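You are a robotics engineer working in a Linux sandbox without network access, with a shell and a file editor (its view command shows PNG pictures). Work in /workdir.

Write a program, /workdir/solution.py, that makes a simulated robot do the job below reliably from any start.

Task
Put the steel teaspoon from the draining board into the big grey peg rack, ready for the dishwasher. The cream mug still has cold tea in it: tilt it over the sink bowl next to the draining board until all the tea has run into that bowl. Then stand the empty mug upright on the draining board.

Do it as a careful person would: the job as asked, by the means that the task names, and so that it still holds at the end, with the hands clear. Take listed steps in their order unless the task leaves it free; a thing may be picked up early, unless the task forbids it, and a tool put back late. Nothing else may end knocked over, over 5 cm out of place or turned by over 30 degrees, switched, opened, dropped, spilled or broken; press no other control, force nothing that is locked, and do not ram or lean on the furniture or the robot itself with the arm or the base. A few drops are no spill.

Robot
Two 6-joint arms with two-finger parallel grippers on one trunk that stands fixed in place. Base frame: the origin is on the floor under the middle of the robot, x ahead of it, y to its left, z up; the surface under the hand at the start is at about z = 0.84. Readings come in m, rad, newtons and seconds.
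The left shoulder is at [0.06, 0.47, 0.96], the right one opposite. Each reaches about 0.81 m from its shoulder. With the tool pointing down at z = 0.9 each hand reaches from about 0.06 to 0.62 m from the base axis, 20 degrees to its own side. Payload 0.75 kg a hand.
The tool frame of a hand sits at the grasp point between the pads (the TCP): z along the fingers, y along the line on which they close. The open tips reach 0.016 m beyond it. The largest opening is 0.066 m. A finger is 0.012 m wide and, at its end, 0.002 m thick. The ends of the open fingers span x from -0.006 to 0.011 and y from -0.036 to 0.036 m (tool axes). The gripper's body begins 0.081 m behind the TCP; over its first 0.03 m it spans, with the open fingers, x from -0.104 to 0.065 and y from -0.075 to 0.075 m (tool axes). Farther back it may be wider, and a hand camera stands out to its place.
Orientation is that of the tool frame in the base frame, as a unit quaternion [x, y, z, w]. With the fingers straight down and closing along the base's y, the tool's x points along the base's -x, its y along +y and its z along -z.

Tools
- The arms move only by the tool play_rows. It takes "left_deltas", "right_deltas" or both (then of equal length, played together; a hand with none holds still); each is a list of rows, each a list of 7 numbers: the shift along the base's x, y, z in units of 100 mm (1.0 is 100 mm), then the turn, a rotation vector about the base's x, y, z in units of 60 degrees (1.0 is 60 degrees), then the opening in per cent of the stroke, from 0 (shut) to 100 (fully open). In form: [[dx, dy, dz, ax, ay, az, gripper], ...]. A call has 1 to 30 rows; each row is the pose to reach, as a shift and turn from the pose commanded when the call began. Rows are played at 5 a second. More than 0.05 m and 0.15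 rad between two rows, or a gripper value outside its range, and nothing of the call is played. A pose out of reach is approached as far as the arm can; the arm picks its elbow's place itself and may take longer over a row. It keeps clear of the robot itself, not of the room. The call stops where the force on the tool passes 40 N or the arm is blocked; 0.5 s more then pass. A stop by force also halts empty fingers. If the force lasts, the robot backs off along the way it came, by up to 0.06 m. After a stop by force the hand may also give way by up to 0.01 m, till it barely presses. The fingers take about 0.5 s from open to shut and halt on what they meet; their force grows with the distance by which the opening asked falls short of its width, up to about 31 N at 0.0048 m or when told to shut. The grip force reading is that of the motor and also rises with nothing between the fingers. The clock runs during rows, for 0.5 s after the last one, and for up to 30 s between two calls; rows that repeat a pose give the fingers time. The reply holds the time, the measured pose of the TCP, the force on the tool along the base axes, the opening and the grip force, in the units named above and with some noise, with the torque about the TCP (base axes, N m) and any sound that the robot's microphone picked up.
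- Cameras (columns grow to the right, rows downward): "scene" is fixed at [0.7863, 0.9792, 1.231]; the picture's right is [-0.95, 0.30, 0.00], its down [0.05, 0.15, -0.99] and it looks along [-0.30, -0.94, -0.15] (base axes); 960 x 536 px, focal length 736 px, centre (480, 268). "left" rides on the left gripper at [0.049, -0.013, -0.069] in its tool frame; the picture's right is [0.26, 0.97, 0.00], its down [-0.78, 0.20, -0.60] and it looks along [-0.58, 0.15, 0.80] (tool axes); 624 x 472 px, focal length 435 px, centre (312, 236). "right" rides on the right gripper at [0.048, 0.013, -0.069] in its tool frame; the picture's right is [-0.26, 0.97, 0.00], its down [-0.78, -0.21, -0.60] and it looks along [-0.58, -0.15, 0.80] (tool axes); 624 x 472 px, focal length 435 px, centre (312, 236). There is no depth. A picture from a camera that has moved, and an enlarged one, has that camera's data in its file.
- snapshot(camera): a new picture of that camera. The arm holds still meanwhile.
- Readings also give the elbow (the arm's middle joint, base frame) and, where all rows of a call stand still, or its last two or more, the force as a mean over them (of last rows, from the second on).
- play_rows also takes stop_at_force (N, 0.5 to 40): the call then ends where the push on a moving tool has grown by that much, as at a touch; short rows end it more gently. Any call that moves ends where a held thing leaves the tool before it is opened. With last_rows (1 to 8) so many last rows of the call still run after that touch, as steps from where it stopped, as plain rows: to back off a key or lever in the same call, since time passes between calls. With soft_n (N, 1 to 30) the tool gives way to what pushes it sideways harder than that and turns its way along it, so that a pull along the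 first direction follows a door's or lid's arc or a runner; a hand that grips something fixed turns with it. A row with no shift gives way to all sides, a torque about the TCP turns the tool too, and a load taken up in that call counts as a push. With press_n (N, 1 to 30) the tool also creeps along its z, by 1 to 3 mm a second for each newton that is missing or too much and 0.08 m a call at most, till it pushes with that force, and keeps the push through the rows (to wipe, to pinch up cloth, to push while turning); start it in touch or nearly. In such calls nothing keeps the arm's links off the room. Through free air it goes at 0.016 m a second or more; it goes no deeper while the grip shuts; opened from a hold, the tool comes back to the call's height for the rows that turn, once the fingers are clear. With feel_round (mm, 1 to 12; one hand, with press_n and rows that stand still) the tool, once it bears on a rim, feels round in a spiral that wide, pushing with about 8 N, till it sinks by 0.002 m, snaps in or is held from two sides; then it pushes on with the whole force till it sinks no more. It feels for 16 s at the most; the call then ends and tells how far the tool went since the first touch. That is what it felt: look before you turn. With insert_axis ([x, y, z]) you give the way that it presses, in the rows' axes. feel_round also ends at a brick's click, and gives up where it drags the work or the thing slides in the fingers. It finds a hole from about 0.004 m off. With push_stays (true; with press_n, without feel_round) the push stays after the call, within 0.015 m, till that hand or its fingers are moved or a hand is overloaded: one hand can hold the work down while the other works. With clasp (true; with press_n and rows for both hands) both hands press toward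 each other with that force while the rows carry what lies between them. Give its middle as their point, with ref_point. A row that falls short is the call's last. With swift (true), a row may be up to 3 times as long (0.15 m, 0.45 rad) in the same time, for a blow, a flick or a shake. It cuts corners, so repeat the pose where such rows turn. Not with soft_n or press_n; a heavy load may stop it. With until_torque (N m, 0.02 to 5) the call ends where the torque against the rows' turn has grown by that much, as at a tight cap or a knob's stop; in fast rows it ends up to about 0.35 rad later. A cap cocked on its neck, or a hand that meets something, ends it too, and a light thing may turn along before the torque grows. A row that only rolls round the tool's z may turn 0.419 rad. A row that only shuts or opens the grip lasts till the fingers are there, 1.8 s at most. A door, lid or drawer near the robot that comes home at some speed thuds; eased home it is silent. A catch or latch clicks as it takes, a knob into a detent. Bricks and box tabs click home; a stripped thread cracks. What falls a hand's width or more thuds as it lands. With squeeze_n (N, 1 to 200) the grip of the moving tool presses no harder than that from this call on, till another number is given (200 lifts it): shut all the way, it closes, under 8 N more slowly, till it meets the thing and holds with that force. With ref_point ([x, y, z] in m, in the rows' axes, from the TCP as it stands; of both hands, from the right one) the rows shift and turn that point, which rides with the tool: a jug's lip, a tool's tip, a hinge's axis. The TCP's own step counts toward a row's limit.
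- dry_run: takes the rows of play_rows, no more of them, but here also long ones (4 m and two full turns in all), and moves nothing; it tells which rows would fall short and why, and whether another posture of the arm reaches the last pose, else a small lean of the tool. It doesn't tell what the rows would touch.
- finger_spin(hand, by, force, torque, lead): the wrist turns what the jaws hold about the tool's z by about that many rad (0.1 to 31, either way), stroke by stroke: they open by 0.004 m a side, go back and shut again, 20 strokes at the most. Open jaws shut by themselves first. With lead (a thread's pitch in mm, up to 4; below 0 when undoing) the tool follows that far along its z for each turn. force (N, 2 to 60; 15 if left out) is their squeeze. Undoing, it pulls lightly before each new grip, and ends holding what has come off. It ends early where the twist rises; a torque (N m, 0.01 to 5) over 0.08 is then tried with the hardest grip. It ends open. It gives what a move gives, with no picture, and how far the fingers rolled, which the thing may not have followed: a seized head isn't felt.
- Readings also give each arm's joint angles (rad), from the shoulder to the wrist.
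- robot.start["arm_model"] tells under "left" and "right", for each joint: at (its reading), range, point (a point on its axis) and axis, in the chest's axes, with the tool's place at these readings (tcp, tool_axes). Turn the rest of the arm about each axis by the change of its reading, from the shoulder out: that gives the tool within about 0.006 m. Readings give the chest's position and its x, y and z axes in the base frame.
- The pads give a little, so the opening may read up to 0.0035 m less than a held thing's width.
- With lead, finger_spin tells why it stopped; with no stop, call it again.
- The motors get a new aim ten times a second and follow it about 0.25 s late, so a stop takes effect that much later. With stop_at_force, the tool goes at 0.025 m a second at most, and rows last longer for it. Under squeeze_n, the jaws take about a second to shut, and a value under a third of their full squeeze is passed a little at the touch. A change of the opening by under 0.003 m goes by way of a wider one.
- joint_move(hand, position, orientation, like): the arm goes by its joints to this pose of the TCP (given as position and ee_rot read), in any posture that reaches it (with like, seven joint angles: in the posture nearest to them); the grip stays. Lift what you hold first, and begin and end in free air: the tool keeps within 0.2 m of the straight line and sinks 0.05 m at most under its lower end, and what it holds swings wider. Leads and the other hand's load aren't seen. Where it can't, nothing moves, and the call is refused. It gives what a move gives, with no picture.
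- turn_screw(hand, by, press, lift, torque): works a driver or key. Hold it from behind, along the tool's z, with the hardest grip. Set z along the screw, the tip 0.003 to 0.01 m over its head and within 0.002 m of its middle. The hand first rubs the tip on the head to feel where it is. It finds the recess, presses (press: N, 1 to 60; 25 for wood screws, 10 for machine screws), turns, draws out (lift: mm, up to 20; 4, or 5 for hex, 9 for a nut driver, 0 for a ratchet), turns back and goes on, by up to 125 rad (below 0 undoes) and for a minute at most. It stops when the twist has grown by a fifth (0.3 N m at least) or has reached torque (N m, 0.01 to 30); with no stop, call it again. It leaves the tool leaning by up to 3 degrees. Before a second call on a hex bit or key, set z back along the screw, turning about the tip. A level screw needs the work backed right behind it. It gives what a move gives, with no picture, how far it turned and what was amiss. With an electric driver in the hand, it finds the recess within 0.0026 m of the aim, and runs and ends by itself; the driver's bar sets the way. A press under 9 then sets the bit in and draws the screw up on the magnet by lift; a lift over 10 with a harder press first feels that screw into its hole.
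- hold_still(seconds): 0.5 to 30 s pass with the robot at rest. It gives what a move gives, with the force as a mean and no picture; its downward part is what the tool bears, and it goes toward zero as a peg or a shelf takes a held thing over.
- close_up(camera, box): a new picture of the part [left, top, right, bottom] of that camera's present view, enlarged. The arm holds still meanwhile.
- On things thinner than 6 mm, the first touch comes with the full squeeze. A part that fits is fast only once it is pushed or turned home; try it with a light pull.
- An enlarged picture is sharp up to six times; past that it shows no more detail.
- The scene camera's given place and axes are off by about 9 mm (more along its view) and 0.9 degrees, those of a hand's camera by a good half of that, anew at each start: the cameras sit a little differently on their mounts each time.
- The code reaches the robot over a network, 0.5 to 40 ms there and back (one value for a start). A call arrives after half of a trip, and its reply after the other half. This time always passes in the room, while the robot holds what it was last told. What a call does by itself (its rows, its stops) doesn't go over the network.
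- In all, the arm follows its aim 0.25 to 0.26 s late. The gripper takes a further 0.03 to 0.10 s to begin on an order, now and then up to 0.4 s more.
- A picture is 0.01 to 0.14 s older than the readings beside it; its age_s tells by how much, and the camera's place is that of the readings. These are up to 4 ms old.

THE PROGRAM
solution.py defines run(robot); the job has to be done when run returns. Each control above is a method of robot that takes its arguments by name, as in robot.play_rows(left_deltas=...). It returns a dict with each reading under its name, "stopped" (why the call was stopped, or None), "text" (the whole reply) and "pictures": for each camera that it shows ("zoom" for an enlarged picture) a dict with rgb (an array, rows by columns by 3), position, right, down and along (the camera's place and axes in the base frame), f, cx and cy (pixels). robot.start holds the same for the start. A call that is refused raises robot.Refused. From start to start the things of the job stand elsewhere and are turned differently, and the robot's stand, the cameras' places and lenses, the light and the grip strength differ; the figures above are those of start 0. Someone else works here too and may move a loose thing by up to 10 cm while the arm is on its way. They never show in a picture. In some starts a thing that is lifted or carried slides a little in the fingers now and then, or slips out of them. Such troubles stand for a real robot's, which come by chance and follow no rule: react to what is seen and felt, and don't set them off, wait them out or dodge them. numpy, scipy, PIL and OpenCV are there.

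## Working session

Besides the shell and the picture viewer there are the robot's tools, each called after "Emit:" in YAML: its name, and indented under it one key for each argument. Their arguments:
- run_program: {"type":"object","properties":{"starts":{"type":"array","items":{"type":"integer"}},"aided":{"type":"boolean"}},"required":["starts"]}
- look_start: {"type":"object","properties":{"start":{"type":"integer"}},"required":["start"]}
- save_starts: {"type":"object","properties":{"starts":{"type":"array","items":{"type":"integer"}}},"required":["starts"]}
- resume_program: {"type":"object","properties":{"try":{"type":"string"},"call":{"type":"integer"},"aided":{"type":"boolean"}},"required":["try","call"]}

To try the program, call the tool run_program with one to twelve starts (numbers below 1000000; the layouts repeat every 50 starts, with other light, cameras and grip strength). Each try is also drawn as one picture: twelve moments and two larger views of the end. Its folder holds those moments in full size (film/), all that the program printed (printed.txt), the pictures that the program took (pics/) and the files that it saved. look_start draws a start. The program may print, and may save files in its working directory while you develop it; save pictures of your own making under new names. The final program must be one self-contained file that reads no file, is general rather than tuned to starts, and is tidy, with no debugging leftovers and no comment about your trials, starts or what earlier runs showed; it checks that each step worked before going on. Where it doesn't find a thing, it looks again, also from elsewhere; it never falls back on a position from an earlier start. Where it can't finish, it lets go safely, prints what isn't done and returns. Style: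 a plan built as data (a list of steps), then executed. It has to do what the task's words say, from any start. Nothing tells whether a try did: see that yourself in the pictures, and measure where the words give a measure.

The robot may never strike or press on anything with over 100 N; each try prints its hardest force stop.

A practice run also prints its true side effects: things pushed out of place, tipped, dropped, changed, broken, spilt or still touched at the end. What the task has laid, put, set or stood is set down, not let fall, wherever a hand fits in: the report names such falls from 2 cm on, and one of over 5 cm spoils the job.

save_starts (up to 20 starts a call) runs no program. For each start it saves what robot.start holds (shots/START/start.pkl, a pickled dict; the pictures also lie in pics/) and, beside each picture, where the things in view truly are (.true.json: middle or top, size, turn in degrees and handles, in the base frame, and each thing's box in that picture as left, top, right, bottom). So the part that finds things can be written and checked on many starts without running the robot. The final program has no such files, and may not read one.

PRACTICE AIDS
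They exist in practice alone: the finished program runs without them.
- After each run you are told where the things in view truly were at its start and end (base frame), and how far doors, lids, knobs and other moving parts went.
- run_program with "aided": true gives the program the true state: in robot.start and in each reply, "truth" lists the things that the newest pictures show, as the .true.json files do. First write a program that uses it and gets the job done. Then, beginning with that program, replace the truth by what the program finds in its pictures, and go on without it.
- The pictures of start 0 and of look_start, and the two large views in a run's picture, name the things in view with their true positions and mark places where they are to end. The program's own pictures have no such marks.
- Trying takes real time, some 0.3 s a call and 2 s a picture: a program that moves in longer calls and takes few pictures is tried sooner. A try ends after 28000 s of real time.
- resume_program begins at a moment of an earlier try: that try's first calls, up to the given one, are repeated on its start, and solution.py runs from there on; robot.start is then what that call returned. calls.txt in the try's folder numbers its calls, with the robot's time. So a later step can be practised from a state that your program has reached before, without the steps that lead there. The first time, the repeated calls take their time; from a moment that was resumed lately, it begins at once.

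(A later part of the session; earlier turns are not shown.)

```bash
cd /workdir; cat src/m_survey.py src/s_steps.py
```

```text
# ---------------------------------------------------------------- looking for things

LOOKOUTS = [(0.30, -0.22, 1.15), (0.24, -0.12, 1.15), (0.36, -0.32, 1.15), (0.22, -0.32, 1.15)]
# Heading, lean and roll (degrees) of the tool for the calibration's pictures.
CALIBRATION_VIEWS = [(0, 0, 0), (0, 15, 60), (90, 45, -150), (60, 35, 180), (-60, 30, -120),
                     (-30, -15, -120), (-30, 45, 150), (70, 0, 0), (30, 30, -150), (-30, 20, -90)]

# A thing is sought at spots given in the frame of another, and from the given slopes of the gaze.
Thing = namedtuple("Thing", "name find points beside spots slopes")
SINK = Thing("sink", find_sink, SINK_LINE[1:-1], "rack",
             [(-0.24, 0.42), (-0.3, 0.46), (-0.16, 0.4), (-0.22, 0.52)],
             [(0, 0), (0, 0.5), (-0.2, 0.2), (0.1, -0.3)])
MUG = Thing("mug", find_mug, MUG_POINTS[MUG_POINTS[:, 2] > BOARD_Z + 0.05], "sink",
            [(0.19, -0.06), (0.07, -0.06), (0.29, -0.06)],
            [(0.35, 0), (0, 0), (0.1, 0.3), (0.1, -0.3)])
SPOON = Thing("spoon", find_spoon, SPOON_POINTS, "sink",
              [(0.04, -0.06), (0.14, -0.07), (0.02, -0.1), (0.24, -0.07)],
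              [(0.1, -0.25), (0, 0), (0.3, -0.1), (-0.2, -0.1)])


@dataclasses.dataclass
class Scene:
    """Poses of the things as last seen, and what is planned for the one in the hand."""

    rack: np.ndarray = None
    sink: np.ndarray = None
    mug: np.ndarray = None
    spoon: np.ndarray = None
    spoon_in_hand: np.ndarray = None
    pour: Pour = None
    carrier: Carrier = None
    put_back: callable = None


def apart(A, B, points):
    return np.linalg.norm(apply(A, points) - apply(B, points), axis=1).max()


def unhidden(view, scene, thing):
    """The view without the rack, and without the mug where that may hide the thing."""
    bodies = [apply(scene.rack, RACK_CORNERS)]
    if thing is SPOON:
        bodies.append(apply(scene.mug, MUG_POINTS))
    return view.without(*bodies)


def locate(hand, scene, thing):
    """Look round until pictures from different places agree on the thing's pose."""
    guess, views, spots = getattr(scene, thing.name), [], itertools.cycle(thing.spots)
    for slope in 3 * thing.slopes:
        if guess is None:
            area = ring(0.08, thing.points[:, 2].mean(), 12) + (*next(spots), 0)
            view = hand.look_at(apply(getattr(scene, thing.beside), area), 0.3, slope)
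        else:
            view = hand.look_at(apply(guess, thing.points), 0.24, slope)
        view = unhidden(view, scene, thing)
        found, trust = thing.find([view], scene)
        if views and np.linalg.norm(found[:3, 3] - guess[:3, 3]) < 0.012:
            views.append(view)
            guess, trust = thing.find(views[-3:], scene)
            if trust >= 1:
                setattr(scene, thing.name, guess)
                return
        else:
            guess, views = (found, [view]) if trust >= 0.8 else (None, [])
    raise Trouble(f"the {thing.name} is not to be seen")


def approach(hand, scene, thing, T):
    """Go to a pose above a thing, making sure on the way that it is still in its place."""
    place = getattr(scene, thing.name)
    points, options = apply(place, thing.points), []
    for offset in itertools.product(*[np.arange(-0.09, 0.091, 0.03)] * 2, (0, 0.03, 0.06)):
        P = shift(*offset) @ T
        if (hand.slack(P) > 0.05 and hand.headroom(P) > -0.015
                and (P @ hand.lens)[2, 3] > points[:, 2].max() + 0.09):
            options.append((4 * np.linalg.norm(offset) - hand.shown(P, points), P))
    if options:
        hand.swing(min(options, key=first)[1])
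        view = unhidden(hand.look(), scene, thing)
        if view.shows_points(points).mean() > 0.6:
            found, trust = thing.find([view], scene)
            if np.linalg.norm(found[:3, 3] - place[:3, 3]) > 0.008 or (
                    trust >= 1 and apart(found, place, thing.points) > 0.02):
                raise Trouble(f"the {thing.name} has moved")
    hand.swing(T)


def rack_in_place(view, scene):
    """Whether the bars of the rack's floor show where they should."""
    local = view.at(inv(scene.rack) @ view.T)
    seen = rack_in_sight(local) & ~ON_RIM
    shifts = 0.001 * np.array(list(itertools.product(range(-3, 4), range(-3, 4), (-2, 0, 2))))
    return seen.sum() < 20 or rack_support(local, gradient(view.grey), seen, shifts).mean(1).max() > 0.5


# ---------------------------------------------------------------- the steps

SPOON_RELEASE_OPENING = 0.016


def park_left_hand(hand, scene):
    here = reading(hand.reply, "left")
    if here[1, 3] < 0.4:
        poses = line(here, pose((0.31, 0.47, max(here[2, 3], 1.15)), here[:3, :3]), 0.03)
        hand.note(hand.robot.play_rows(left_deltas=[row(difference(T, here), STROKE) for T in poses]))
    if hand.reply["left_position"][1] < 0.4:
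        raise Trouble("the left hand is still in the way")


def calibrate(hand, scene):
    sightings, rack = [], None

    def sight(T):
        hand.swing(T)
        view = hand.look()
        seen = sight_rack(view, rack)
        if seen is not None:
            sightings.append((hand.joints, view.given, seen))
        return seen is not None

    if not any(sight(tool_pose(spot)) for spot in LOOKOUTS):
        raise Trouble("the rack is not to be seen")
    rack, misfit = hand.calibrate(sightings)
    for angles in CALIBRATION_VIEWS:
        T = hand.facing(rack_corner(rack), 0.27, *rad(angles))
        if (misfit < 2).sum() < 7 and hand.slack(T) > 0.03 and sight(T):
            rack, misfit = hand.calibrate(sightings)
    if (misfit < 2).sum() < 5 or misfit[-2:].min() > 2:
        raise Trouble("the pictures of the rack disagree")
    scene.rack = rack


def locate_sink(hand, scene):
    locate(hand, scene, SINK)


def locate_rack(hand, scene):
    for slope in ((0.2, 0), (0, 0), (0.3, -0.3), (0.4, 0.2)):
        view = hand.look_at(rack_corner(scene.rack) + ring(0.06, 0, 12), 0.28, slope)
        if rack_in_place(view, scene):
            return
        if (seen := sight_rack(view)) is not None:
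            T = view.T @ inv(seen)
            scene.rack = flat(*apply(T, RACK_FLOOR * UP)[:2], yaw_of(T))
    raise Trouble("the rack is not to be seen")


def pinch(hand, narrowest, widest):
    """Shut the fingers on a thing of about this thickness."""
    hand.grip(0, 6)
    if not narrowest < hand.gap < widest:
        raise Trouble(f"the fingers shut to {1000 * hand.gap:.1f} mm")


def pick_up_spoon(hand, scene):
    locate(hand, scene, MUG)
    locate(hand, scene, SPOON)
    T = spoon_grasp(hand, scene)
    approach(hand, scene, SPOON, lifted(T, HOVER))
    hand.grip(SPOON_OPENING, 2)
    hand.slide(lifted(T, 0.018))
    hand.settle(lifted(T, 0.018))
    hand.slide(lifted(T, 0.006), 0.004)
    hand.touch_down(lifted(T, -0.012))
    if hand.tool[2, 3] > T[2, 3] + 0.006:
        raise Trouble("the fingers did not get down to the board")
    hand.grip(SPOON_OPENING / 2, 3)
    pinch(hand, EMPTY_GAP, 0.012)
    scene.spoon_in_hand, scene.put_back = inv(T) @ scene.spoon, put_spoon_back
    aside = scene.rack[:3, 1] * np.clip(0.015 - distance_to_rack(apply(scene.spoon, SPOON_POINTS), scene.rack), 0, 0.008)
    hand.slide(shift(*aside) @ lifted(T, 0.03), 0.006)
    hand.slide(shift(*aside) @ lifted(T, HOVER))


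def rack_spoon(hand, scene):
    T = spoon_release(hand, scene, scene.spoon_in_hand, SPOON_RELEASE_OPENING)
    hand.swing(lifted(T, HOVER))
    if not rack_in_place(hand.look().without(apply(hand.tool @ scene.spoon_in_hand, SPOON_POINTS)), scene):
        raise Trouble("the rack has moved")
    for height in (0.075, 0.02):
        hand.slide(lifted(T, height), 0.008)
        hand.settle(lifted(T, height))
    hand.slide(T, 0.003)
    release(hand, scene, SPOON_RELEASE_OPENING)


def put_spoon_back(hand, scene):
    T = scene.spoon @ inv(scene.spoon_in_hand)
    hand.rise()
    hand.swing(lifted(T, HOVER))
    hand.slide(lifted(T, 0.015))
    hand.touch_down(lifted(T, -0.012))
    release(hand, scene, SPOON_RELEASE_OPENING)


def check_spoon(hand, scene):
    spots = [(-0.125, 0.1), (-0.125, 0.0), (-0.03, 0.12), (-0.03, 0.0)]
    spots.insert(0, apply(inv(scene.rack) @ hand.target @ scene.spoon_in_hand, BOARD_Z * UP)[:2])
    for spot in spots:
        area = ring(0.07, RACK_FLOOR, 12) + (*np.clip(spot, -0.15, 0.15), 0)
        if find_racked_spoon([hand.look_at(apply(scene.rack, area), 0.26, (0, 0))], scene)[1] >= 1:
            return
    raise Trouble("the spoon is not to be seen in the rack")


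def lift_mug(hand, scene, carrier):
    T, raised = scene.mug @ carrier.pinch.tool, carrier.raised(scene.mug)
    approach(hand, scene, MUG, lifted(T, MUG_HOVER))
    hand.grip(MUG_OPENING, 2)
    hand.settle(lifted(T, 0.045))
    hand.slide(T, 0.005)
    hand.settle(T)
    if np.linalg.norm(difference(hand.tool, T)[3:]) > 0.007:
        raise Trouble("the fingers did not get astride the mug's rim")
    pinch(hand, 0.002, 0.01)
    hand.load, scene.carrier, scene.put_back = carrier.load, carrier, stand_mug
    hand.slide(raised, 0.004)
    hand.wait(2)


def set_mug_down(hand, scene, way):
    hand.follow(way, stops=2)
    hand.settle(way[-1])
    T = lifted(way[-1], -CARRY_HEIGHT)
    scene.mug = T @ inv(scene.carrier.pinch.tool)
    if not hand.touch_down(lifted(T, -0.018)):
        raise Trouble("the mug does not come to stand")
    release(hand, scene, MUG_OPENING)


def fetch_mug(hand, scene):
    """Plan the pour; a mug that stands badly for it is first moved."""
    for bearable in (7, 12, 40):
        locate(hand, scene, MUG)
        scene.pour = plan_pour(hand, scene)
        if scene.pour.cost < bearable:
            return
        carrier, way = plan_fetch(hand, scene)
        lift_mug(hand, scene, carrier)
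        set_mug_down(hand, scene, way)
    raise Trouble("no way to hold the mug for pouring")


def pick_up_mug(hand, scene):
    lift_mug(hand, scene, scene.pour.carrier)


def pour_tea(hand, scene):
    hand.follow(scene.pour.way, stops=2)
    hand.follow(scene.pour.tipping, stops=2)
    hand.wait(20)
    if scene.carrier.attitude(hand.tool)[1] < POUR_END - rad(10):
        raise Trouble("the mug did not tip far enough")
    scene.carrier = Carrier(hand, scene, scene.carrier.pinch, MUG_MASS)
    hand.load = scene.carrier.load


def stand_mug(hand, scene):
    tilt = scene.carrier.attitude(hand.target)[1]
    if tilt > POUR_START + rad(1):
        back = [T for T in scene.pour.tipping[::2] if scene.carrier.attitude(T)[1] < tilt]
        hand.follow(back[::-1], stops=2)
    way = scene.carrier.to_board(hand.target)[1]
    if way is None:
        raise Trouble("no way back to the draining board")
    set_mug_down(hand, scene, way)


def check_mug(hand, scene):
    locate(hand, scene, MUG)
    x, y = (inv(scene.sink) @ scene.mug)[:2, 3]
    if x < 0.05 or y > BOARD_END - 0.03:
        raise Trouble("the mug does not stand wholly on the draining board")


def withdraw(hand, scene):
    hand.swing(tool_pose(LOOKOUTS[0]))


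def release(hand, scene, opening):
    """Open the fingers this far, then lift the hand clear."""
    hand.grip(opening, 5)
    hand.load, scene.put_back = NO_LOAD, None
    hand.rise()
    hand.trim = np.zeros(6)
    hand.grip(STROKE, 2)


def let_go(hand, scene):
    """Set down what is held and lift the hand clear. False where that cannot be done."""
    for _ in range(TRIES):
        try:
            if hand.holding and scene.put_back:
                scene.put_back(hand, scene)
            else:
                release(hand, scene, max(hand.opening, SPOON_OPENING))
            return True
        except (Trouble, hand.robot.Refused) as trouble:
            print(f"Could not draw the hand clear: {trouble}")
    return False


# ---------------------------------------------------------------- the plan

# After trouble in a step, the robot lets go and takes the plan up again at the step's fallback.
Step = namedtuple("Step", "aim action fallback")
PLAN = [
    Step("move the left hand aside", park_left_hand, park_left_hand),
    Step("calibrate on the rack", calibrate, calibrate),
    Step("find the sink", locate_sink, calibrate),
    Step("find the rack", locate_rack, calibrate),
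    Step("pick up the spoon", pick_up_spoon, locate_rack),
    Step("lay the spoon in the rack", rack_spoon, check_spoon),
    Step("see that the spoon is in the rack", check_spoon, locate_rack),
    Step("get the mug within easy reach", fetch_mug, fetch_mug),
    Step("pick up the mug", pick_up_mug, fetch_mug),
    Step("pour the tea into the sink", pour_tea, fetch_mug),
    Step("stand the mug on the draining board", stand_mug, check_mug),
    Step("see that the mug stands upright on the board", check_mug, fetch_mug),
    Step("take the hand away", withdraw, withdraw),
]
TRIES = 5  # for each step


def run(robot):
    hand, scene = Hand(robot), Scene()
    actions, failures, index = [step.action for step in PLAN], collections.Counter(), 0
    while index < len(PLAN):
        step = PLAN[index]
        try:
            step.action(hand, scene)
            index += 1
        except (Trouble, robot.Refused) as trouble:
            print(f"Could not {step.aim}: {trouble}")
            failures[step.aim] += 1
            if not let_go(hand, scene) or failures[step.aim] >= TRIES:
                break
            index = actions.index(step.fallback)
    print("Not done: " + "; ".join(step.aim for step in PLAN[index:]) if PLAN[index:] else "Done.")
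```

```bash
cd /workdir; cat dev/e8.py dev/common_exp.py dev/build.sh
```

```text
# dev harness: runs the real plan, logging pictures and errors against the truth
_run = run
def run(robot):
    global locate, pinch, Hand
    spy = Spy(robot); st = {}; aided = bool(robot.start.get('truth'))
    _locate, _pinch, _look, _play, _send = locate, pinch, Hand.look, Hand.play, Hand.send
    NAME = dict(mug='tea-stained mug', spoon='teaspoon')
    def calib(scene):
        if 'C' not in st: st['C'] = to_cal(spy, None, scene.rack)
        return st['C']
    def look(hand):
        v = _look(hand); sc = st.get('scene')
        return keep(v, hand, f"{st.get('step')}:{len(LOG)}", truth=copy.deepcopy({k: spy.truth.get(n) for k, n in NAME.items()}), C=st.get('C'), scene=dict(vars(sc), pour=None) if sc else None, time=hand.reply['time'], pinch=st.get('pinch'))
    def send(hand, path):
        why = _send(hand, path)
        if why: print(f"[stop {st.get('step')} b{hand.arm.bend(hand.joints):.2f} {why[:40]}]", end=' ')
        return why
    Hand.look, Hand.send = look, send
    def locate(hand, scene, thing):
        n = len(LOG); _locate(hand, scene, thing)
        if aided:
            d = inv(true_things(spy, calib(scene))[thing.name]) @ getattr(scene, thing.name)
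            e = np.hypot(*d[:2, 3]) * 1000; a = np.degrees(yaw_of(d))
            if e > (3 if thing is not SINK else 9) or abs(a) > 4 or len(LOG) - n > 2: print(f"<{thing.name} {d[0,3]*1e3:.0f},{d[1,3]*1e3:.0f},{a:.0f} n{len(LOG)-n}>", end=' ')
    def inhand(hand, tag, reset=False):
        if not aided: return
        name = NAME['spoon' if 'spoon' in st['step'] else 'mug']; _, c, t = truly(spy, calib(st['scene']), name); p = apply(inv(hand.tool), c) * 1000
        if reset: st['ref'] = p
        elif np.linalg.norm(p - st['ref']) > 4: print(f"({tag} slid {','.join(f'{x:.0f}' for x in p - st['ref'])} t{t['tilt']} g{hand.gap*1e3:.1f})", end=' ')
        if 'mug' in name: hand.look()
    def pinch(hand, a, b):
        _pinch(hand, a, b); print(f"g{hand.gap*1e3:.1f}", end=' '); inhand(hand, 'shut', True)
    global lift_mug
    _lift = lift_mug
    def lift_mug(hand, scene, carrier, raised):
        st['pinch'] = tuple(carrier.pinch); print(f"L{carrier.pinch.lean}", end=' '); _lift(hand, scene, carrier, raised); inhand(hand, 'up')
    _td = Hand.touch_down
    def touch_down(hand, T):
        if hand.holding: inhand(hand, 'over')
        return _td(hand, T)
    Hand.touch_down = touch_down
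    def wrap(f):
        def g(hand, scene):
            st['step'], st['scene'] = f.__name__, scene; f(hand, scene)
            if f.__name__ in ('pick_up_spoon', 'pour_tea'): inhand(hand, f.__name__)
            if f.__name__ == 'withdraw': print(f"t{hand.reply['time']:.0f}", end=' ')
        return g
    W = {s.action: wrap(s.action) for s in PLAN}
    PLAN[:] = [Step(s.aim, W[s.action], W[s.fallback]) for s in PLAN]
    try: _run(spy)
    finally: pickle.dump(dict(log=LOG), open('log.pkl', 'wb'))
import pickle, time
np.set_printoptions(suppress=True, linewidth=200)
LOG = []
class Spy:
    """Dev wrapper: keeps the newest truth."""
    def __init__(s, robot):
        s.r, s.start, s.Refused, s.truth = robot, robot.start, robot.Refused, {}
        s.take(robot.start)
    def take(s, rep):
        tr = rep.get('truth')
        if tr:
            for t in (tr['things'] if isinstance(tr, dict) else tr): s.truth.setdefault(t['name'], {}).update(t)
        return rep
    def __getattr__(s, name):
        f = getattr(s.r, name)
        return lambda **kw: s.take(f(**kw))
def to_cal(spy, hand, rack):
    r = spy.truth['grey peg rack']
    return rack @ inv(flat(*r['top'][:2], rad((r['yaw'] + 45) % 90 - 45)))
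def true_things(spy, C):
    s, m = spy.truth['teaspoon'], spy.truth['tea-stained mug']
    return dict(spoon=C @ flat(*s['centre'][:2], rad(s['yaw'])), mug=C @ flat(*m['centre'][:2], rad(m['yaw'])) @ shift(x=-0.019),
                sink=C @ flat(*spy.truth['right sink bowl']['centre'][:2]) @ shift(-0.256, -0.26), C=C)
def keep(view, hand, tag, **more):
    LOG.append(dict(tag=tag, jpg=cv2.imencode('.png', view.rgb)[1], T=view.T, given=view.given, f=view.f, centre=view.centre, tool=hand.tool, gap=hand.gap, joints=hand.joints, **more))
    return view

from types import SimpleNamespace as NS
def tell(spy, hand, C, tag, name, box=None):
    """scene + hand picture, and the thing's true pose in the tool's frame"""
    v = hand.look(); spy.truth.get(name, {}).pop('fresh', None)
    r = spy.snapshot(camera='scene'); tr = r['truth']; tr = tr['things'] if isinstance(tr, dict) else tr
    t = spy.truth[name]; c = apply(C, t['centre'])
    keep(v, hand, tag, truth=dict(t), C=C)
    p = r['pictures']['scene']; uv = View(p).project(hand.tool[:3, 3]); u, w = int(np.clip(uv[0], 120, 840)), int(np.clip(uv[1], 90, 446))
    spy.close_up(camera='scene', box=[u - 120, w - 90, u + 120, w + 90])
    print(tag, 't', hand.reply['time'], 'gap', hand.gap, 'in tool', (apply(inv(hand.tool), c) * 1000).round(0), 'at', c.round(3), 'yaw', t.get('yaw'), 'tilt', t.get('tilt'), t.get('foot_top_z'), 'miss', (difference(hand.tool, hand.target) * [57, 57, 57, 1e3, 1e3, 1e3]).round(1), 'F', hand.reply['right_contact_force'], [k for k in t if k not in ('name','centre','size','yaw','tilt','foot_top_z','handles','box')])

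def truly(spy, C, name='tea-stained mug'):
    spy.snapshot(camera='scene'); t = spy.truth[name]
    return C @ flat(*t['centre'][:2], rad(t['yaw'])) @ shift(x=-0.019), apply(C, t['centre']), t
#!/bin/bash
cd /workdir; cat src/[a-y]_*.py dev/common_exp.py dev/$1.py > solution.py; python3 -m py_compile solution.py
```

```bash
cd /workdir; cat src/f_finding.py src/b_pictures.py; cat dev/t34.py
```

```text
# ---------------------------------------------------------------- finding things in pictures

PIXEL = 0.001


class Chart:
    """A level patch of a frame, on which pictures are redrawn as if seen from straight above.

    A field is an array on the chart. A template is a thing's points with a weight for each.
    """

    def __init__(self, frame, low, high, z):
        self.frame, self.z = frame @ shift(*low), frame[2, 3] + z
        x, y = np.meshgrid(*(np.arange(0, b - a, PIXEL) for a, b in zip(low, high)))
        self.points = apply(self.frame, np.dstack([x, y, np.full_like(x, z)]))

    def draw(self, view, image):
        return sample(image, view.project(self.points))

    def edges(self, view):
        """Edges as complex numbers of size up to 1, their angle twice that of their normal."""
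        slope = gradient(self.draw(view, view.shade), 0.6) @ (1, 1j)
        return slope ** 2 / (np.abs(slope) ** 2 + 0.05 ** 2) * self.draw(view, view.free)

    def glitter(self, view):
        """Fine detail that does not run along the chart's y, as the board's ribs do."""
        detail = np.abs(cv2.Laplacian(cv2.GaussianBlur(view.shade, (0, 0), 0.7), -1))
        detail = self.draw(view, cv2.GaussianBlur(detail, (0, 0), 1))
        across = gradient(self.draw(view, view.shade), 0.5)[..., 1]
        return np.tanh((detail / 0.06) ** 2) * np.tanh((across / 0.03) ** 2) * self.draw(view, view.free)

    def cream(self, view):
        """Up to 1 where the view is yellower than the steel around."""
        r, g, b = cv2.GaussianBlur(view.rgb.astype(np.float32), (0, 0), 1).transpose(2, 0, 1)
        yellow = (np.minimum(r, g) - b) / (g + 30)
        steel = np.percentile(yellow[(view.free > 0) & (g > 50) & (g < 245)], 30)
        return self.draw(view, np.clip((yellow - steel - 0.03) / 0.09, 0, 1) * (g > 45) * view.free)

    def search(self, clues, yaws):
        """The pose at which templates best match fields; a clue is a template and each view's field."""
        reach = int(max(np.abs(points[:, :2]).max() for (points, _), _ in clues) * 1.2 / PIXEL)
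        shape = [next_fast_len(size + reach) for size in self.points.shape[:2]]
        spectra = [fft2(gaussian_filter(sum(fields), 1).astype(np.complex64), shape) for _, fields in clues]
        options = []
        for yaw in yaws:
            total = 0
            for ((points, weights), _), spectrum in zip(clues, spectra):
                kernel = np.zeros_like(spectrum)
                x, y = np.round(apply(turn("z", yaw), points)[:, :2] / PIXEL).astype(int).T
                np.add.at(kernel, (y, x), turned(weights, yaw))
                total = total + spectrum * fft2(kernel).conj()
            total = ifft2(total).real[:len(self.points), :len(self.points[0])]
            y, x = np.unravel_index(total.argmax(), total.shape)
            options.append((total[y, x], self.frame @ flat(x * PIXEL, y * PIXEL, yaw)))
        return max(options, key=first)[1]

    def match(self, views, clues, T):
        """How well the clues bear out a pose, allowing for the heights of the templates' points."""
        total, back = 0, inv(self.frame)
        for (points, weights), fields in clues:
            for view, field in zip(views, fields):
                xy = apply(back, view.on_plane(view.project(apply(T, points)), self.z))[:, :2]
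                values = map_coordinates(field, xy.T[::-1] / PIXEL, order=1)
                total += np.vdot(turned(weights, yaw_of(back @ T)), values).real
        return total

    def fit(self, views, clues, yaws):
        """The best pose, and its match for each full sight of the thing."""
        T = climb(functools.partial(self.match, views, clues), self.search(clues, yaws), len(yaws) > 1)
        points = apply(T, clues[0][0][0])
        sights = sum(view.shows_points(points).mean() for view in views)
        return T, self.match(views, clues, T) / max(sights, 0.8)


def turned(weights, yaw):
    return weights * np.exp(2j * yaw) if np.iscomplexobj(weights) else weights


def climb(score, T, turning):
    """The nearby pose on the same level with the highest score."""
    best = score(T)
    for step in (0.002, 0.001, 0.0005):
        moves = [flat(*sign * step * move) for move in np.diag([1, 1, 15])[:2 + turning] for sign in (-1, 1)]
        for _ in range(8):
            value, moved = max(((score(T @ move), T @ move) for move in moves), key=first)
            if value <= best:
                break
            best, T = value, moved
    return T


def along(corners, step=0.002):
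    """Evenly spaced points on a line through these corners, and the normals to its right."""
    length = np.r_[0, np.cumsum(np.linalg.norm(np.diff(corners, axis=0), axis=1))]
    points = np.array([np.interp(np.arange(0, length[-1], step), length, c) for c in corners.T]).T
    return (points[1:] + points[:-1]) / 2, unit(np.cross(np.diff(points, axis=0), UP))


def edge_template(points, normals):
    return points, (normals @ (1, 1j, 0)) ** 2 / len(points)


def area_template(inside, outside):
    return np.r_[inside, outside], np.r_[np.full(len(inside), 1 / len(inside)),
                                         np.full(len(outside), -1 / len(outside))]


def spoon_templates():
    bowl = np.roll(ring(BOWL_AXES, BOWL_Z), 18, 0)[3:-2]
    points, normals = along(np.concatenate([np.c_[SPOON_X, -SPOON_HALF, SPOON_Z], bowl + (BOWL_X, 0, 0),
                                            np.c_[SPOON_X, SPOON_HALF, SPOON_Z][::-1]]))
    inside = [points - 0.0005 * normals, points - 0.002 * normals]
    inside += [ring(BOWL_AXES * share, BOWL_Z - 0.004, int(110 * share)) + (BOWL_X, 0, 0)
               for share in (0.2, 0.45, 0.7)]
    outside = [points + gap * normals for gap in (0.003, 0.005)]
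    return edge_template(points, normals), area_template(np.concatenate(inside), np.concatenate(outside))


SPOON_EDGE, SPOON_AREA = spoon_templates()
RIM_EDGE = edge_template(ring(MUG_OUTER, MUG_TOP - 0.001, 90), ring(1, 0, 90))
RIM_AREA = area_template(*(np.concatenate([ring(radius, MUG_TOP, 72) for radius in radii])
                           for radii in ((0.035, 0.0375), (0.0405, 0.043))))
HANDLE_ARC = np.array([(0.045, 0, 0.08), (0.052, 0, 0.081), (0.06, 0, 0.079), (0.066, 0, 0.074),
                       (0.071, 0, 0.066), (0.074, 0, 0.055)]) + BOARD_Z * UP
HANDLE_AREA = area_template(*(np.concatenate([HANDLE_ARC + (0, y, 0) for y in sides])
                              for sides in ((-0.004, 0, 0.004), (-0.016, -0.011, 0.011, 0.016))))
HANDLE_EDGE = edge_template(*along(np.r_[HANDLE_ARC - (0, 0.0065, 0.002), HANDLE_ARC[::-1] + (0, 0.0065, -0.002)]))
SINK_LINE = np.concatenate([[(0, 0.12, SINK_Z)], ring(SINK_ROUNDING, SINK_Z)[18:28]
                            + (SINK_ROUNDING, SINK_ROUNDING, 0), [(0.17, 0, SINK_Z)]])
SINK_EDGE = edge_template(*along(SINK_LINE))


# Each finder gives a pose and its trust in it, 1 or more where that will do.

def find_sink(views, scene):
    chart = Chart(flat(*rack_corner(scene.rack)[:2]), (-0.2, 0.06), (0.27, 0.43), SINK_Z)
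    T, match = chart.fit(views, [(SINK_EDGE, [chart.edges(view) for view in views])], [0])
    return T, match / 0.5


def find_mug(views, scene):
    chart = Chart(scene.sink, (-0.08, -0.22), (0.4, 0.08), MUG_TOP)
    cream, edges = [chart.cream(view) for view in views], [0.5 * chart.edges(view) for view in views]
    T, match = chart.fit(views, [(RIM_AREA, cream), (RIM_EDGE, edges)], [0])
    turns = [T @ turn("z", yaw) for yaw in rad(np.arange(0, 360, 2))]
    handle = [chart.match(views, [(HANDLE_AREA, cream), (HANDLE_EDGE, edges)], T) for T in turns]
    best = np.argmax(handle)
    lead = handle[best] - np.roll(handle, -best)[10:-10].max()
    return turns[best], min(match / 0.62, 0.8 + lead)


def find_spoon(views, scene):
    chart = Chart(scene.sink, (-0.06, -0.22), (0.36, 0.03), BOARD_Z + 0.007)
    clues = [(SPOON_EDGE, [0.4 * chart.edges(view) for view in views]),
             (SPOON_AREA, [chart.glitter(view) for view in views])]
    T, match = chart.fit(views, clues, rad(np.arange(0, 360, 4)))
    return T, match / 0.45


def find_racked_spoon(views, scene):
    """The spoon on the rack's floor, where it shows dark on the bright bars."""
    chart = Chart(lifted(scene.rack, RACK_FLOOR - BOARD_Z), (-0.21, -0.1), (0.1, 0.21), BOARD_Z)
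    off_bar = (apply(inv(scene.rack), chart.points)[..., :2] + BAR_PITCH / 2) % BAR_PITCH - BAR_PITCH / 2
    bars, covered = np.abs(off_bar).min(-1) < 0.0013, []
    views = [view.without(*apply(scene.rack, PEGS)) for view in views]
    for view in views:
        shade, seen = chart.draw(view, view.shade), 1.0 * bars * chart.draw(view, view.free)
        usual = gaussian_filter(shade * seen, 20) / (gaussian_filter(seen, 20) + 1e-4)
        covered.append(np.clip((usual - shade) / 0.2 - 0.7, 0, 1) * seen / bars.mean())
    T, match = chart.fit(views, [(SPOON_AREA, covered)], rad(np.arange(0, 360, 4)))
    return T, match / 0.55


# ---------------------------------------------------------------- pictures

# Sections of a finger: (z along the tool, half width along x, inner face, outer face).
FINGER = np.array([(0.016, 0.006, 0.000, 0.002), (-0.013, 0.0165, 0.002, 0.0155),
                   (-0.029, 0.022, 0.004, 0.023), (-0.048, 0.028, 0.005, 0.026),
                   (-0.075, 0.020, 0.007, 0.026)])
FINGER_X = 0.003  # the fingers' middle line lies this far along the tool's x


def finger_corners(gap, side, sections=FINGER):
    return np.array([(FINGER_X + sx * half, side * (gap / 2 + face), z)
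                     for z, half, *faces in sections for face in faces for sx in (-1, 1)])


def sample(image, uv):
    """The image at sub-pixel places; uv may have any shape."""
    at = uv.reshape(-1, 2).astype(np.float32)
    count = len(at)
    at = np.resize(at if count else np.zeros((1, 2), np.float32), (count // 1024 + 1, 1024, 2))
    values = cv2.remap(image, at, None, cv2.INTER_LINEAR, borderMode=cv2.BORDER_REPLICATE)
    return values.reshape(-1, *image.shape[2:])[:count].reshape(uv.shape[:-1] + image.shape[2:])


def gradient(image, blur=0.8):
    image = cv2.GaussianBlur(image, (0, 0), blur)
    return np.dstack([cv2.Sobel(image, -1, 1, 0), cv2.Sobel(image, -1, 0, 1)]) / 8


class View:
    """A picture with its pinhole camera."""

    def __init__(self, picture):
        self.rgb = np.ascontiguousarray(picture["rgb"], np.uint8)
        self.grey = cv2.cvtColor(self.rgb, cv2.COLOR_RGB2GRAY).astype(np.float32)
        self.shade = np.log(self.grey + 40)
        axes = np.array([picture[k] for k in ("right", "down", "along")], float).T
        self.T = self.given = pose(picture["position"], Rotation.from_matrix(axes).as_matrix())
        self.f, self.centre = picture["f"], np.array([picture["cx"], picture["cy"]]) - 0.5
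        self.free = np.zeros(self.grey.shape, np.uint8)
        self.free[4:-4, 4:-4] = 1

    @property
    def eye(self):
        return self.T[:3, 3]

    def at(self, T):
        moved = copy.copy(self)
        moved.T = T
        return moved

    def project(self, points):
        local = (np.asarray(points, float) - self.eye) @ self.T[:3, :3]
        return local[..., :2] / np.maximum(local[..., 2:], 1e-3) * self.f + self.centre

    def rays(self, uv):
        """Directions of pixels in the camera's own axes."""
        return np.concatenate([(uv - self.centre) / self.f, np.ones_like(uv[..., :1])], -1)

    def on_plane(self, uv, z):
        d = self.rays(np.asarray(uv, float)) @ self.T[:3, :3].T
        return self.eye + d * (z - self.eye[2]) / np.minimum(d[..., 2:], -1e-3)

    def shows(self, uv):
        return sample(self.free, uv) > 0

    def shows_points(self, points):
        return self.shows(self.project(points))

    def hull(self, points):
        """Mask of the convex body with these corners."""
        mask, points = np.zeros_like(self.free), points[(points - self.eye) @ self.T[:3, 2] > 0.005]
        uv = np.clip(self.project(points), -2e4, 2e4).astype(np.int32)
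        return cv2.fillConvexPoly(mask, cv2.convexHull(uv), 1) if len(uv) else mask

    def without(self, *bodies):
        """The view with all that lies behind these convex bodies hidden."""
        rest = copy.copy(self)
        rest.free = self.free * (cv2.dilate(sum(map(self.hull, bodies)), np.ones((15, 15))) == 0)
        return rest

    def without_fingers(self, tool, gap):
        return self.without(*(apply(tool, finger_corners(gap, side, FINGER[:4])) for side in (-1, 1)))

    def normals(self, points, tangents):
        """Pixels of an outline and the directions to its left."""
        uv = self.project(points)
        along = unit(self.project(points + 1e-3 * tangents) - uv)
        return uv, along[..., ::-1] * (1, -1)


def find_edges(image, uv, normals, reach):
    """The steepest rise along each normal within reach (pixels): its place and its height."""
    steps = np.arange(-reach - 1, reach + 1.01, 0.5)
    along = normals[:, ::-1] * (1, -1)
    profile = np.mean([sample(image, (uv + k * along)[:, None] + steps[:, None] * normals[:, None])
                       for k in (-1, 0, 1)], axis=0)
    rise, steps = profile[:, 2:] - profile[:, :-2], steps[1:-1]
    best = (rise * np.exp(-0.5 * (steps / reach) ** 2))[:, 1:-1].argmax(1) + 1
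    a, b, c = (rise[np.arange(len(uv)), best + k] for k in (-1, 0, 1))
    offset = steps[best] + np.clip(0.25 * (a - c) / np.minimum(a - 2 * b + c, -1e-6), -0.5, 0.5)
    return uv + offset[:, None] * normals, np.where((b >= a) & (b >= c), b, 0)


def squared_up(view):
    """The view, turned so that the most straight edges run along the base axes."""
    found = cv2.createLineSegmentDetector().detect(view.grey.astype(np.uint8))[0]
    ends = np.zeros((0, 2, 2)) if found is None else found.reshape(-1, 2, 2).astype(float)
    length = np.linalg.norm(ends[:, 1] - ends[:, 0], axis=1)
    longest = np.argsort(-length)[:min(500, (length > 14).sum())]
    if len(longest) < 30:
        return view
    ends, length = ends[longest], length[longest]
    tips, middle = view.rays(ends[:, 0]), view.rays(ends.mean(1))
    planes = unit(np.cross(tips, middle)) @ view.T[:3, :3].T
    tilts, yaws = rad(np.arange(-9, 9.1, 1.5)), rad(np.arange(-45, 45, 1.5))
    turns = Rotation.from_euler("xyz", list(itertools.product(tilts, tilts, yaws)))
    votes = np.concatenate([
        np.exp(-(np.abs(planes @ chunk.transpose(0, 2, 1)).min(-1) / rad(1.2)) ** 2) @ length
        for chunk in np.array_split(turns.as_matrix(), 20)])
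    vector = turns[int(votes.argmax())].as_rotvec()

    def misses(vector):
        lines = np.cross(middle[:, None], nudged(view.T, np.r_[vector, 0, 0, 0])[:3, :3])
        return view.f * np.einsum("nkj,nj->nk", lines, tips) / np.hypot(*lines[..., :2].T).T

    for tolerance in rad([2, 1.2, 0.8]):
        miss = np.abs(misses(vector))
        rows = np.flatnonzero(miss.min(1) < tolerance * length / 2 + 0.3)
        axes = miss[rows].argmin(1)
        vector = least_squares(lambda v: misses(v)[rows, axes], vector, loss="cauchy",
                               f_scale=0.3).x
    return view.at(nudged(view.T, np.r_[vector, 0, 0, 0]))


exec(open('/workdir/dev/load.py').read())
def layout(s):
    h=offline_hand(s); h.offsets=rad([0,0,0,*np.random.RandomState(s).randn(3)*2.5])
    r=things(s)['grey peg rack']; rack=flat(*r['top'][:2],rad((r['yaw']+45)%90-45)); t=truth_for(s,rack)
    return h,Scene(rack=rack,spoon=t['spoon'],mug=t['mug'],sink=t['sink']@shift(-0.256,-0.26))
def stats(h,c,P):
    J=np.array([h.joints_for(T) for T in P]); m=h.arm.levers(np.array([h.arm.places(q,c.load) for q in J]))@(*ARM_MASSES,c.load.mass); r=-np.diff(J[:,1])>0.002
    return 'b%.2f m%.2f n%d'%(min(map(h.arm.bend,J)),m[1:][r].max() if r.any() else 0,len(P))
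def tell(h,sc,p):
    if p.cost==np.inf: return 'none'
    c=p.carrier; lip=inv(sc.sink)@p.tipping[-1]@inv(c.grip); e=Carrier(h,sc,c.pinch,MUG_MASS); back=e.to_board(p.tipping[0]); l0=inv(sc.sink)@p.tipping[0]@inv(c.grip)
    return f"c{p.cost:.1f} L{c.pinch.lean} way {stats(h,c,p.way)} lip {l0[0,3]*1e3:.0f},{l0[1,3]*1e3:.0f}>{lip[0,3]*1e3:.0f},{lip[1,3]*1e3:.0f},{lip[2,3]*1e3-840:.0f} in {-distance_to_sink(np.array([c.lip(T) for T in p.tipping[6:]]),sc.sink).max()*1e3:.0f} z90 {c.lip(p.tipping[23])[2]*1e3-840:.0f} back c{back[0]:.1f} {stats(h,e,back[1])}"
if __name__=='__main__':
  for s in map(int,sys.argv[1:]):
    h,sc=layout(s); t0=time.time(); p=plan_pour(h,sc); print(s,tell(h,sc,p),'%.0fs'%(time.time()-t0),flush=True)
    if p.cost>6:
        t0=time.time(); cost,c,w=plan_fetch(h,sc); sc.mug=lifted(w[-1],-CARRY_HEIGHT)@inv(c.pinch.tool); print(f'    fetch c{cost:.1f} L{c.pinch.lean} {stats(h,c,w)} {time.time()-t0:.0f}s ->',tell(h,sc,plan_pour(h,sc)),flush=True)
```

```bash
cd /workdir; cat src/c_rack.py; cat dev/e9.py; cat dev/t38.py; ls runs/ | tail -30
```

```text
# ---------------------------------------------------------------- the peg rack

RACK_HALF, RIM_OUTER, RIM_INNER = 0.25, 0.247, 0.2387
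RACK_FLOOR, PEG_TOP, RIM_TOP = BOARD_Z + 0.012, BOARD_Z + 0.082, BOARD_Z + 0.101
BAR_PITCH, BAR_WIDTH, PEG_PITCH, LAST_PEG = 0.025, 0.005, 0.05, 0.2


def rack_outline():
    """Edges of the bright tops of the floor's bars and of the rim, in the rack's frame."""
    spots = (np.arange(-9, 9)[:, None] + (0.35, 0.65)).ravel() * BAR_PITCH
    rim = np.arange(-0.215, 0.216, 0.005)
    rows = [(bar * BAR_PITCH + side * BAR_WIDTH / 2, y, RACK_FLOOR, -side)
            for bar in range(-8, 9) for side in (-1, 1) for y in spots]
    rows += [(side * edge, y, RIM_TOP, side * inward)
             for edge, inward in ((RIM_OUTER, -1), (RIM_INNER, 1)) for side in (-1, 1) for y in rim]
    rows = np.array(rows)
    points, tangents = rows[:, :3], np.cross(rows[:, 3:] * (1, 0, 0), UP)
    quarter = turn("z", np.pi / 2)
    return np.r_[points, apply(quarter, points)], np.r_[tangents, apply(quarter, tangents)]


RACK_POINTS, RACK_TANGENTS = rack_outline()
ON_RIM = RACK_POINTS[:, 2] > PEG_TOP


def rack_corner(rack):
    """A point in the rack's near left corner."""
    return apply(rack, (0.05 - RACK_HALF, RACK_HALF - 0.05, 0.9))


def peg_distance(xy):
    nearest = np.clip(np.round(xy / PEG_PITCH) * PEG_PITCH, -LAST_PEG, LAST_PEG)
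    return np.linalg.norm(xy - nearest, axis=-1)


def rack_in_sight(view):
    """Which points of the rack's outline a view (in the rack's frame) shows."""
    seen = view.shows_points(RACK_POINTS)
    floor = np.flatnonzero(seen & ~ON_RIM)
    foot = RACK_POINTS[floor, :2]
    slope = (view.eye[:2] - foot) / (view.eye[2] - RACK_FLOOR)
    heights = np.linspace(0, PEG_TOP - RACK_FLOOR, 16)[:, None, None]
    seen[floor] = ((np.abs(foot + slope * (RIM_TOP - RACK_FLOOR)).max(1) < RIM_INNER - 0.004)
                   & (peg_distance(foot + slope * heights).min(0) > 0.0065))
    return seen


def rack_support(view, slopes, seen, shifts=np.zeros((1, 3))):
    """How well the picture bears out each seen point, for each shift of the camera.

    The bars are brighter than what lies under them; the rim may be brighter or darker.
    """
    uv, normals = view.normals(RACK_POINTS[seen] - shifts[:, None], RACK_TANGENTS[seen])
    support = np.tanh((sample(slopes, uv) * normals).sum(-1) / 6)
    return np.where(ON_RIM[seen], np.abs(support), support)


def lock_on_lattice(view, slopes):
    """Shift a view until the floor's bars fit, no matter which bar is which."""
    seen = rack_in_sight(view) & ~ON_RIM
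    steps = np.arange(-BAR_PITCH / 2, BAR_PITCH / 2, 0.001)
    options = []
    for rise in np.arange(-0.02, 0.021, 0.002):
        total, best = 0, rise * UP
        for axis in (0, 1):
            shifts = rise * UP + np.outer(steps, np.eye(3)[axis])
            bars = seen & (np.abs(RACK_TANGENTS[:, axis]) < 0.5)
            score = rack_support(view, slopes, bars, shifts).sum(1)
            total, best[axis] = total + score.max(), steps[score.argmax()]
        options.append((total, best))
    return view.at(shift(*max(options, key=first)[1]) @ view.T)


def refine_on_rack(view, part=True):
    """The view fitted to the rack's edges, and the share of them that fit."""
    share = 0.0
    for reach in (4, 3, 2, 1.5):
        seen = rack_in_sight(view) & part
        if seen.sum() < 120:
            return view, 0.0
        points = RACK_POINTS[seen]
        uv, normals = view.normals(points, RACK_TANGENTS[seen])
        edges, rise = find_edges(view.grey, uv, normals, reach)

        def misses(six):
            moved = view.at(nudged(view.T, six))
            return ((moved.project(points) - edges) * normals).sum(1) * (rise > 4)

        fit = least_squares(misses, np.zeros(6), loss="cauchy", f_scale=0.2 * reach)
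        view = view.at(nudged(view.T, fit.x))
        share = np.mean((np.abs(fit.fun) < 0.7) & (rise > 4))
    return view, share


def sight_rack(view, rack=None):
    """The camera's pose in the rack's frame, or None; rack is where the rack was last seen."""
    slopes = gradient(view.grey)
    if rack is None:
        local, bars = squared_up(view), 11
        ahead = local.on_plane(local.centre, RACK_FLOOR)
        local = local.at(shift(-ahead[0] - 0.05, -ahead[1]) @ local.T)
    else:
        local, bars = squared_up(view.at(inv(rack) @ view.T)), 2
    local, _ = refine_on_rack(lock_on_lattice(local, slopes), ~ON_RIM)

    def score(option):
        seen = rack_in_sight(option)
        rim = ON_RIM[seen]
        return (rack_support(option, slopes, seen)[0] - np.where(rim, 0.4, 0.2)) @ np.where(rim, 3, 1)

    steps = np.arange(-bars, bars + 1) * BAR_PITCH
    local = max((local.at(shift(x, y) @ local.T) for x in steps for y in steps), key=score)
    local, share = refine_on_rack(local)
    seen = rack_in_sight(local) & ON_RIM
    borne_out = np.abs(RACK_TANGENTS[seen][rack_support(local, slopes, seen)[0] > 0.4]).sum(0)
    return local.T if share > 0.55 and borne_out[:2].min() > 15 else None


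def run(robot):
    spy = Spy(robot); hand = Hand(spy); scene = Scene(); S = 'teaspoon'
    park_left_hand(hand, scene); calibrate(hand, scene); C = to_cal(spy, hand, scene.rack)
    for tilt, along, sq in [(0,-.02,200),(8,-.02,200),(15,-.02,200),(15,-.02,9),(15,-.04,200),(15,-.04,9),(20,-.04,9),(15,-.005,9),(8,-.04,200),(15,-.03,15)]:
      try:
        spy.snapshot(camera='scene'); sp = true_things(spy, C)['spoon']
        T = (sp @ shift(along) @ turn("x", rad(tilt)) @ turn("y", rad(-15)) @ DOWN @ TIPS)
        T = lifted(T, BOARD_Z - apply(T, finger_points(SPOON_OPENING))[:, 2].min())
        if hand.tool[2,3] > 0.98: hand.swing(lifted(T, HOVER))
        hand.grip(SPOON_OPENING, 2); hand.slide(lifted(T, 0.018)); hand.settle(lifted(T, 0.018)); hand.slide(lifted(T, 0.006), 0.004); hand.touch_down(lifted(T, -0.012))
        print(f"\n{tilt} {along} {sq}: z{(hand.tool[2,3]-T[2,3])*1e3:.1f}/{(hand.target[2,3]-T[2,3])*1e3:.0f}", end=' ')
        hand.opening = 0
        hand.note(spy.play_rows(right_deltas=[[0]*7]*9, squeeze_n=sq)); print(f"g{hand.gap*1e3:.1f} f{hand.reply['right_grip_force']}", end=' ')
        hand.slide(lifted(T, 0.03), 0.006); hand.wait(25); _, c, t = truly(spy, C, S); print(f"g{hand.gap*1e3:.1f} t{t['tilt']} z{t['foot_top_z']}", end=' ')
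        hand.slide(lifted(T, 0.0), 0.004)
      except Trouble as e: print(str(e)[:40], end=' ')
      hand.grip(SPOON_OPENING, 4); hand.slide(lifted(hand.target, 0.04))
exec(open('dev/load.py').read())
V=logviews(sys.argv[1]); ims=[]
for k,v in V.items():
    if any(w in k for w in sys.argv[2:]) or not sys.argv[2:]:
        im=(v.rgb[...,::-1]*(0.6+0.4*v.free[...,None])).astype(np.uint8).copy(); cv2.putText(im,f"{k} {v.l['time']:.0f}s",(5,30),0,1.0,(0,255,255),2); ims.append(cv2.resize(im,(312,236),interpolation=cv2.INTER_AREA))
while len(ims)%5: ims.append(ims[0]*0)
cv2.imwrite('dev/m1.png',np.vstack([np.hstack(ims[k:k+5]) for k in range(0,len(ims),5)]))
018_start2
018_start5
019_start0
019_start2
019_start5
019_start7
020_start13
021_start13
022_start13
023_start13
024_start13
025_start0
025_start5
026_start0
026_start2
027_start16
027_start24
027_start3
027_start30
027_start35
027_start38
027_start4
027_start9
028_start30
029_start30
030_start30
031_start30
032_start30
033_start30
034_start30
```

```bash
cd /workdir; ls runs/027_start38 runs/027_start38/film | head -40; sed -n 1,200p runs/027_start38/calls.txt | cut -c1-170 | sed -n 24,52p; cat runs/027_start38/printed.txt | cut -c1-600
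```

```text
runs/027_start38:
calls.txt
film
film.png
log.pkl
pics
printed.txt
solution.py

runs/027_start38/film:
00_0s.png
01_24s.png
02_43s.png
03_64s.png
04_77s.png
05_95s.png
06_114s.png
07_133s.png
08_158s.png
09_188s.png
10_224s.png
11_252s.png
24 46.3 s snapshot
25 48.0 s play_rows
26 48.0 s snapshot
27 50.5 s play_rows
28 50.5 s snapshot
29 52.8 s play_rows
30 52.8 s snapshot
31 58.1 s play_rows
32 58.1 s snapshot
33 60.3 s play_rows
34 61.5 s play_rows
35 63.6 s play_rows
36 65.2 s play_rows
37 66.7 s play_rows
38 68.2 s play_rows
39 69.8 s play_rows
40 71.1 s play_rows
41 71.9 s play_rows
42 72.6 s play_rows
43 73.4 s play_rows
44 74.1 s play_rows
45 75.5 s play_rows
46 77.4 s play_rows
47 77.4 s snapshot
48 79.4 s play_rows
49 81.3 s play_rows
50 82.9 s play_rows
51 84.0 s play_rows
52 85.5 s play_rows
g5.3 Could not pick up the spoon: the fingers are empty
Could not pick up the spoon: the spoon is not to be seen
Could not pick up the spoon: the spoon is not to be seen
Could not pick up the spoon: the spoon is not to be seen
Could not pick up the spoon: the spoon is not to be seen
Not done: pick up the spoon; lay the spoon in the rack; see that the spoon is in the rack; get the mug within easy reach; pick up the mug; pour the tea into the sink; stand the mug on the draining board; see that the mug stands upright on the board; take the hand away
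```

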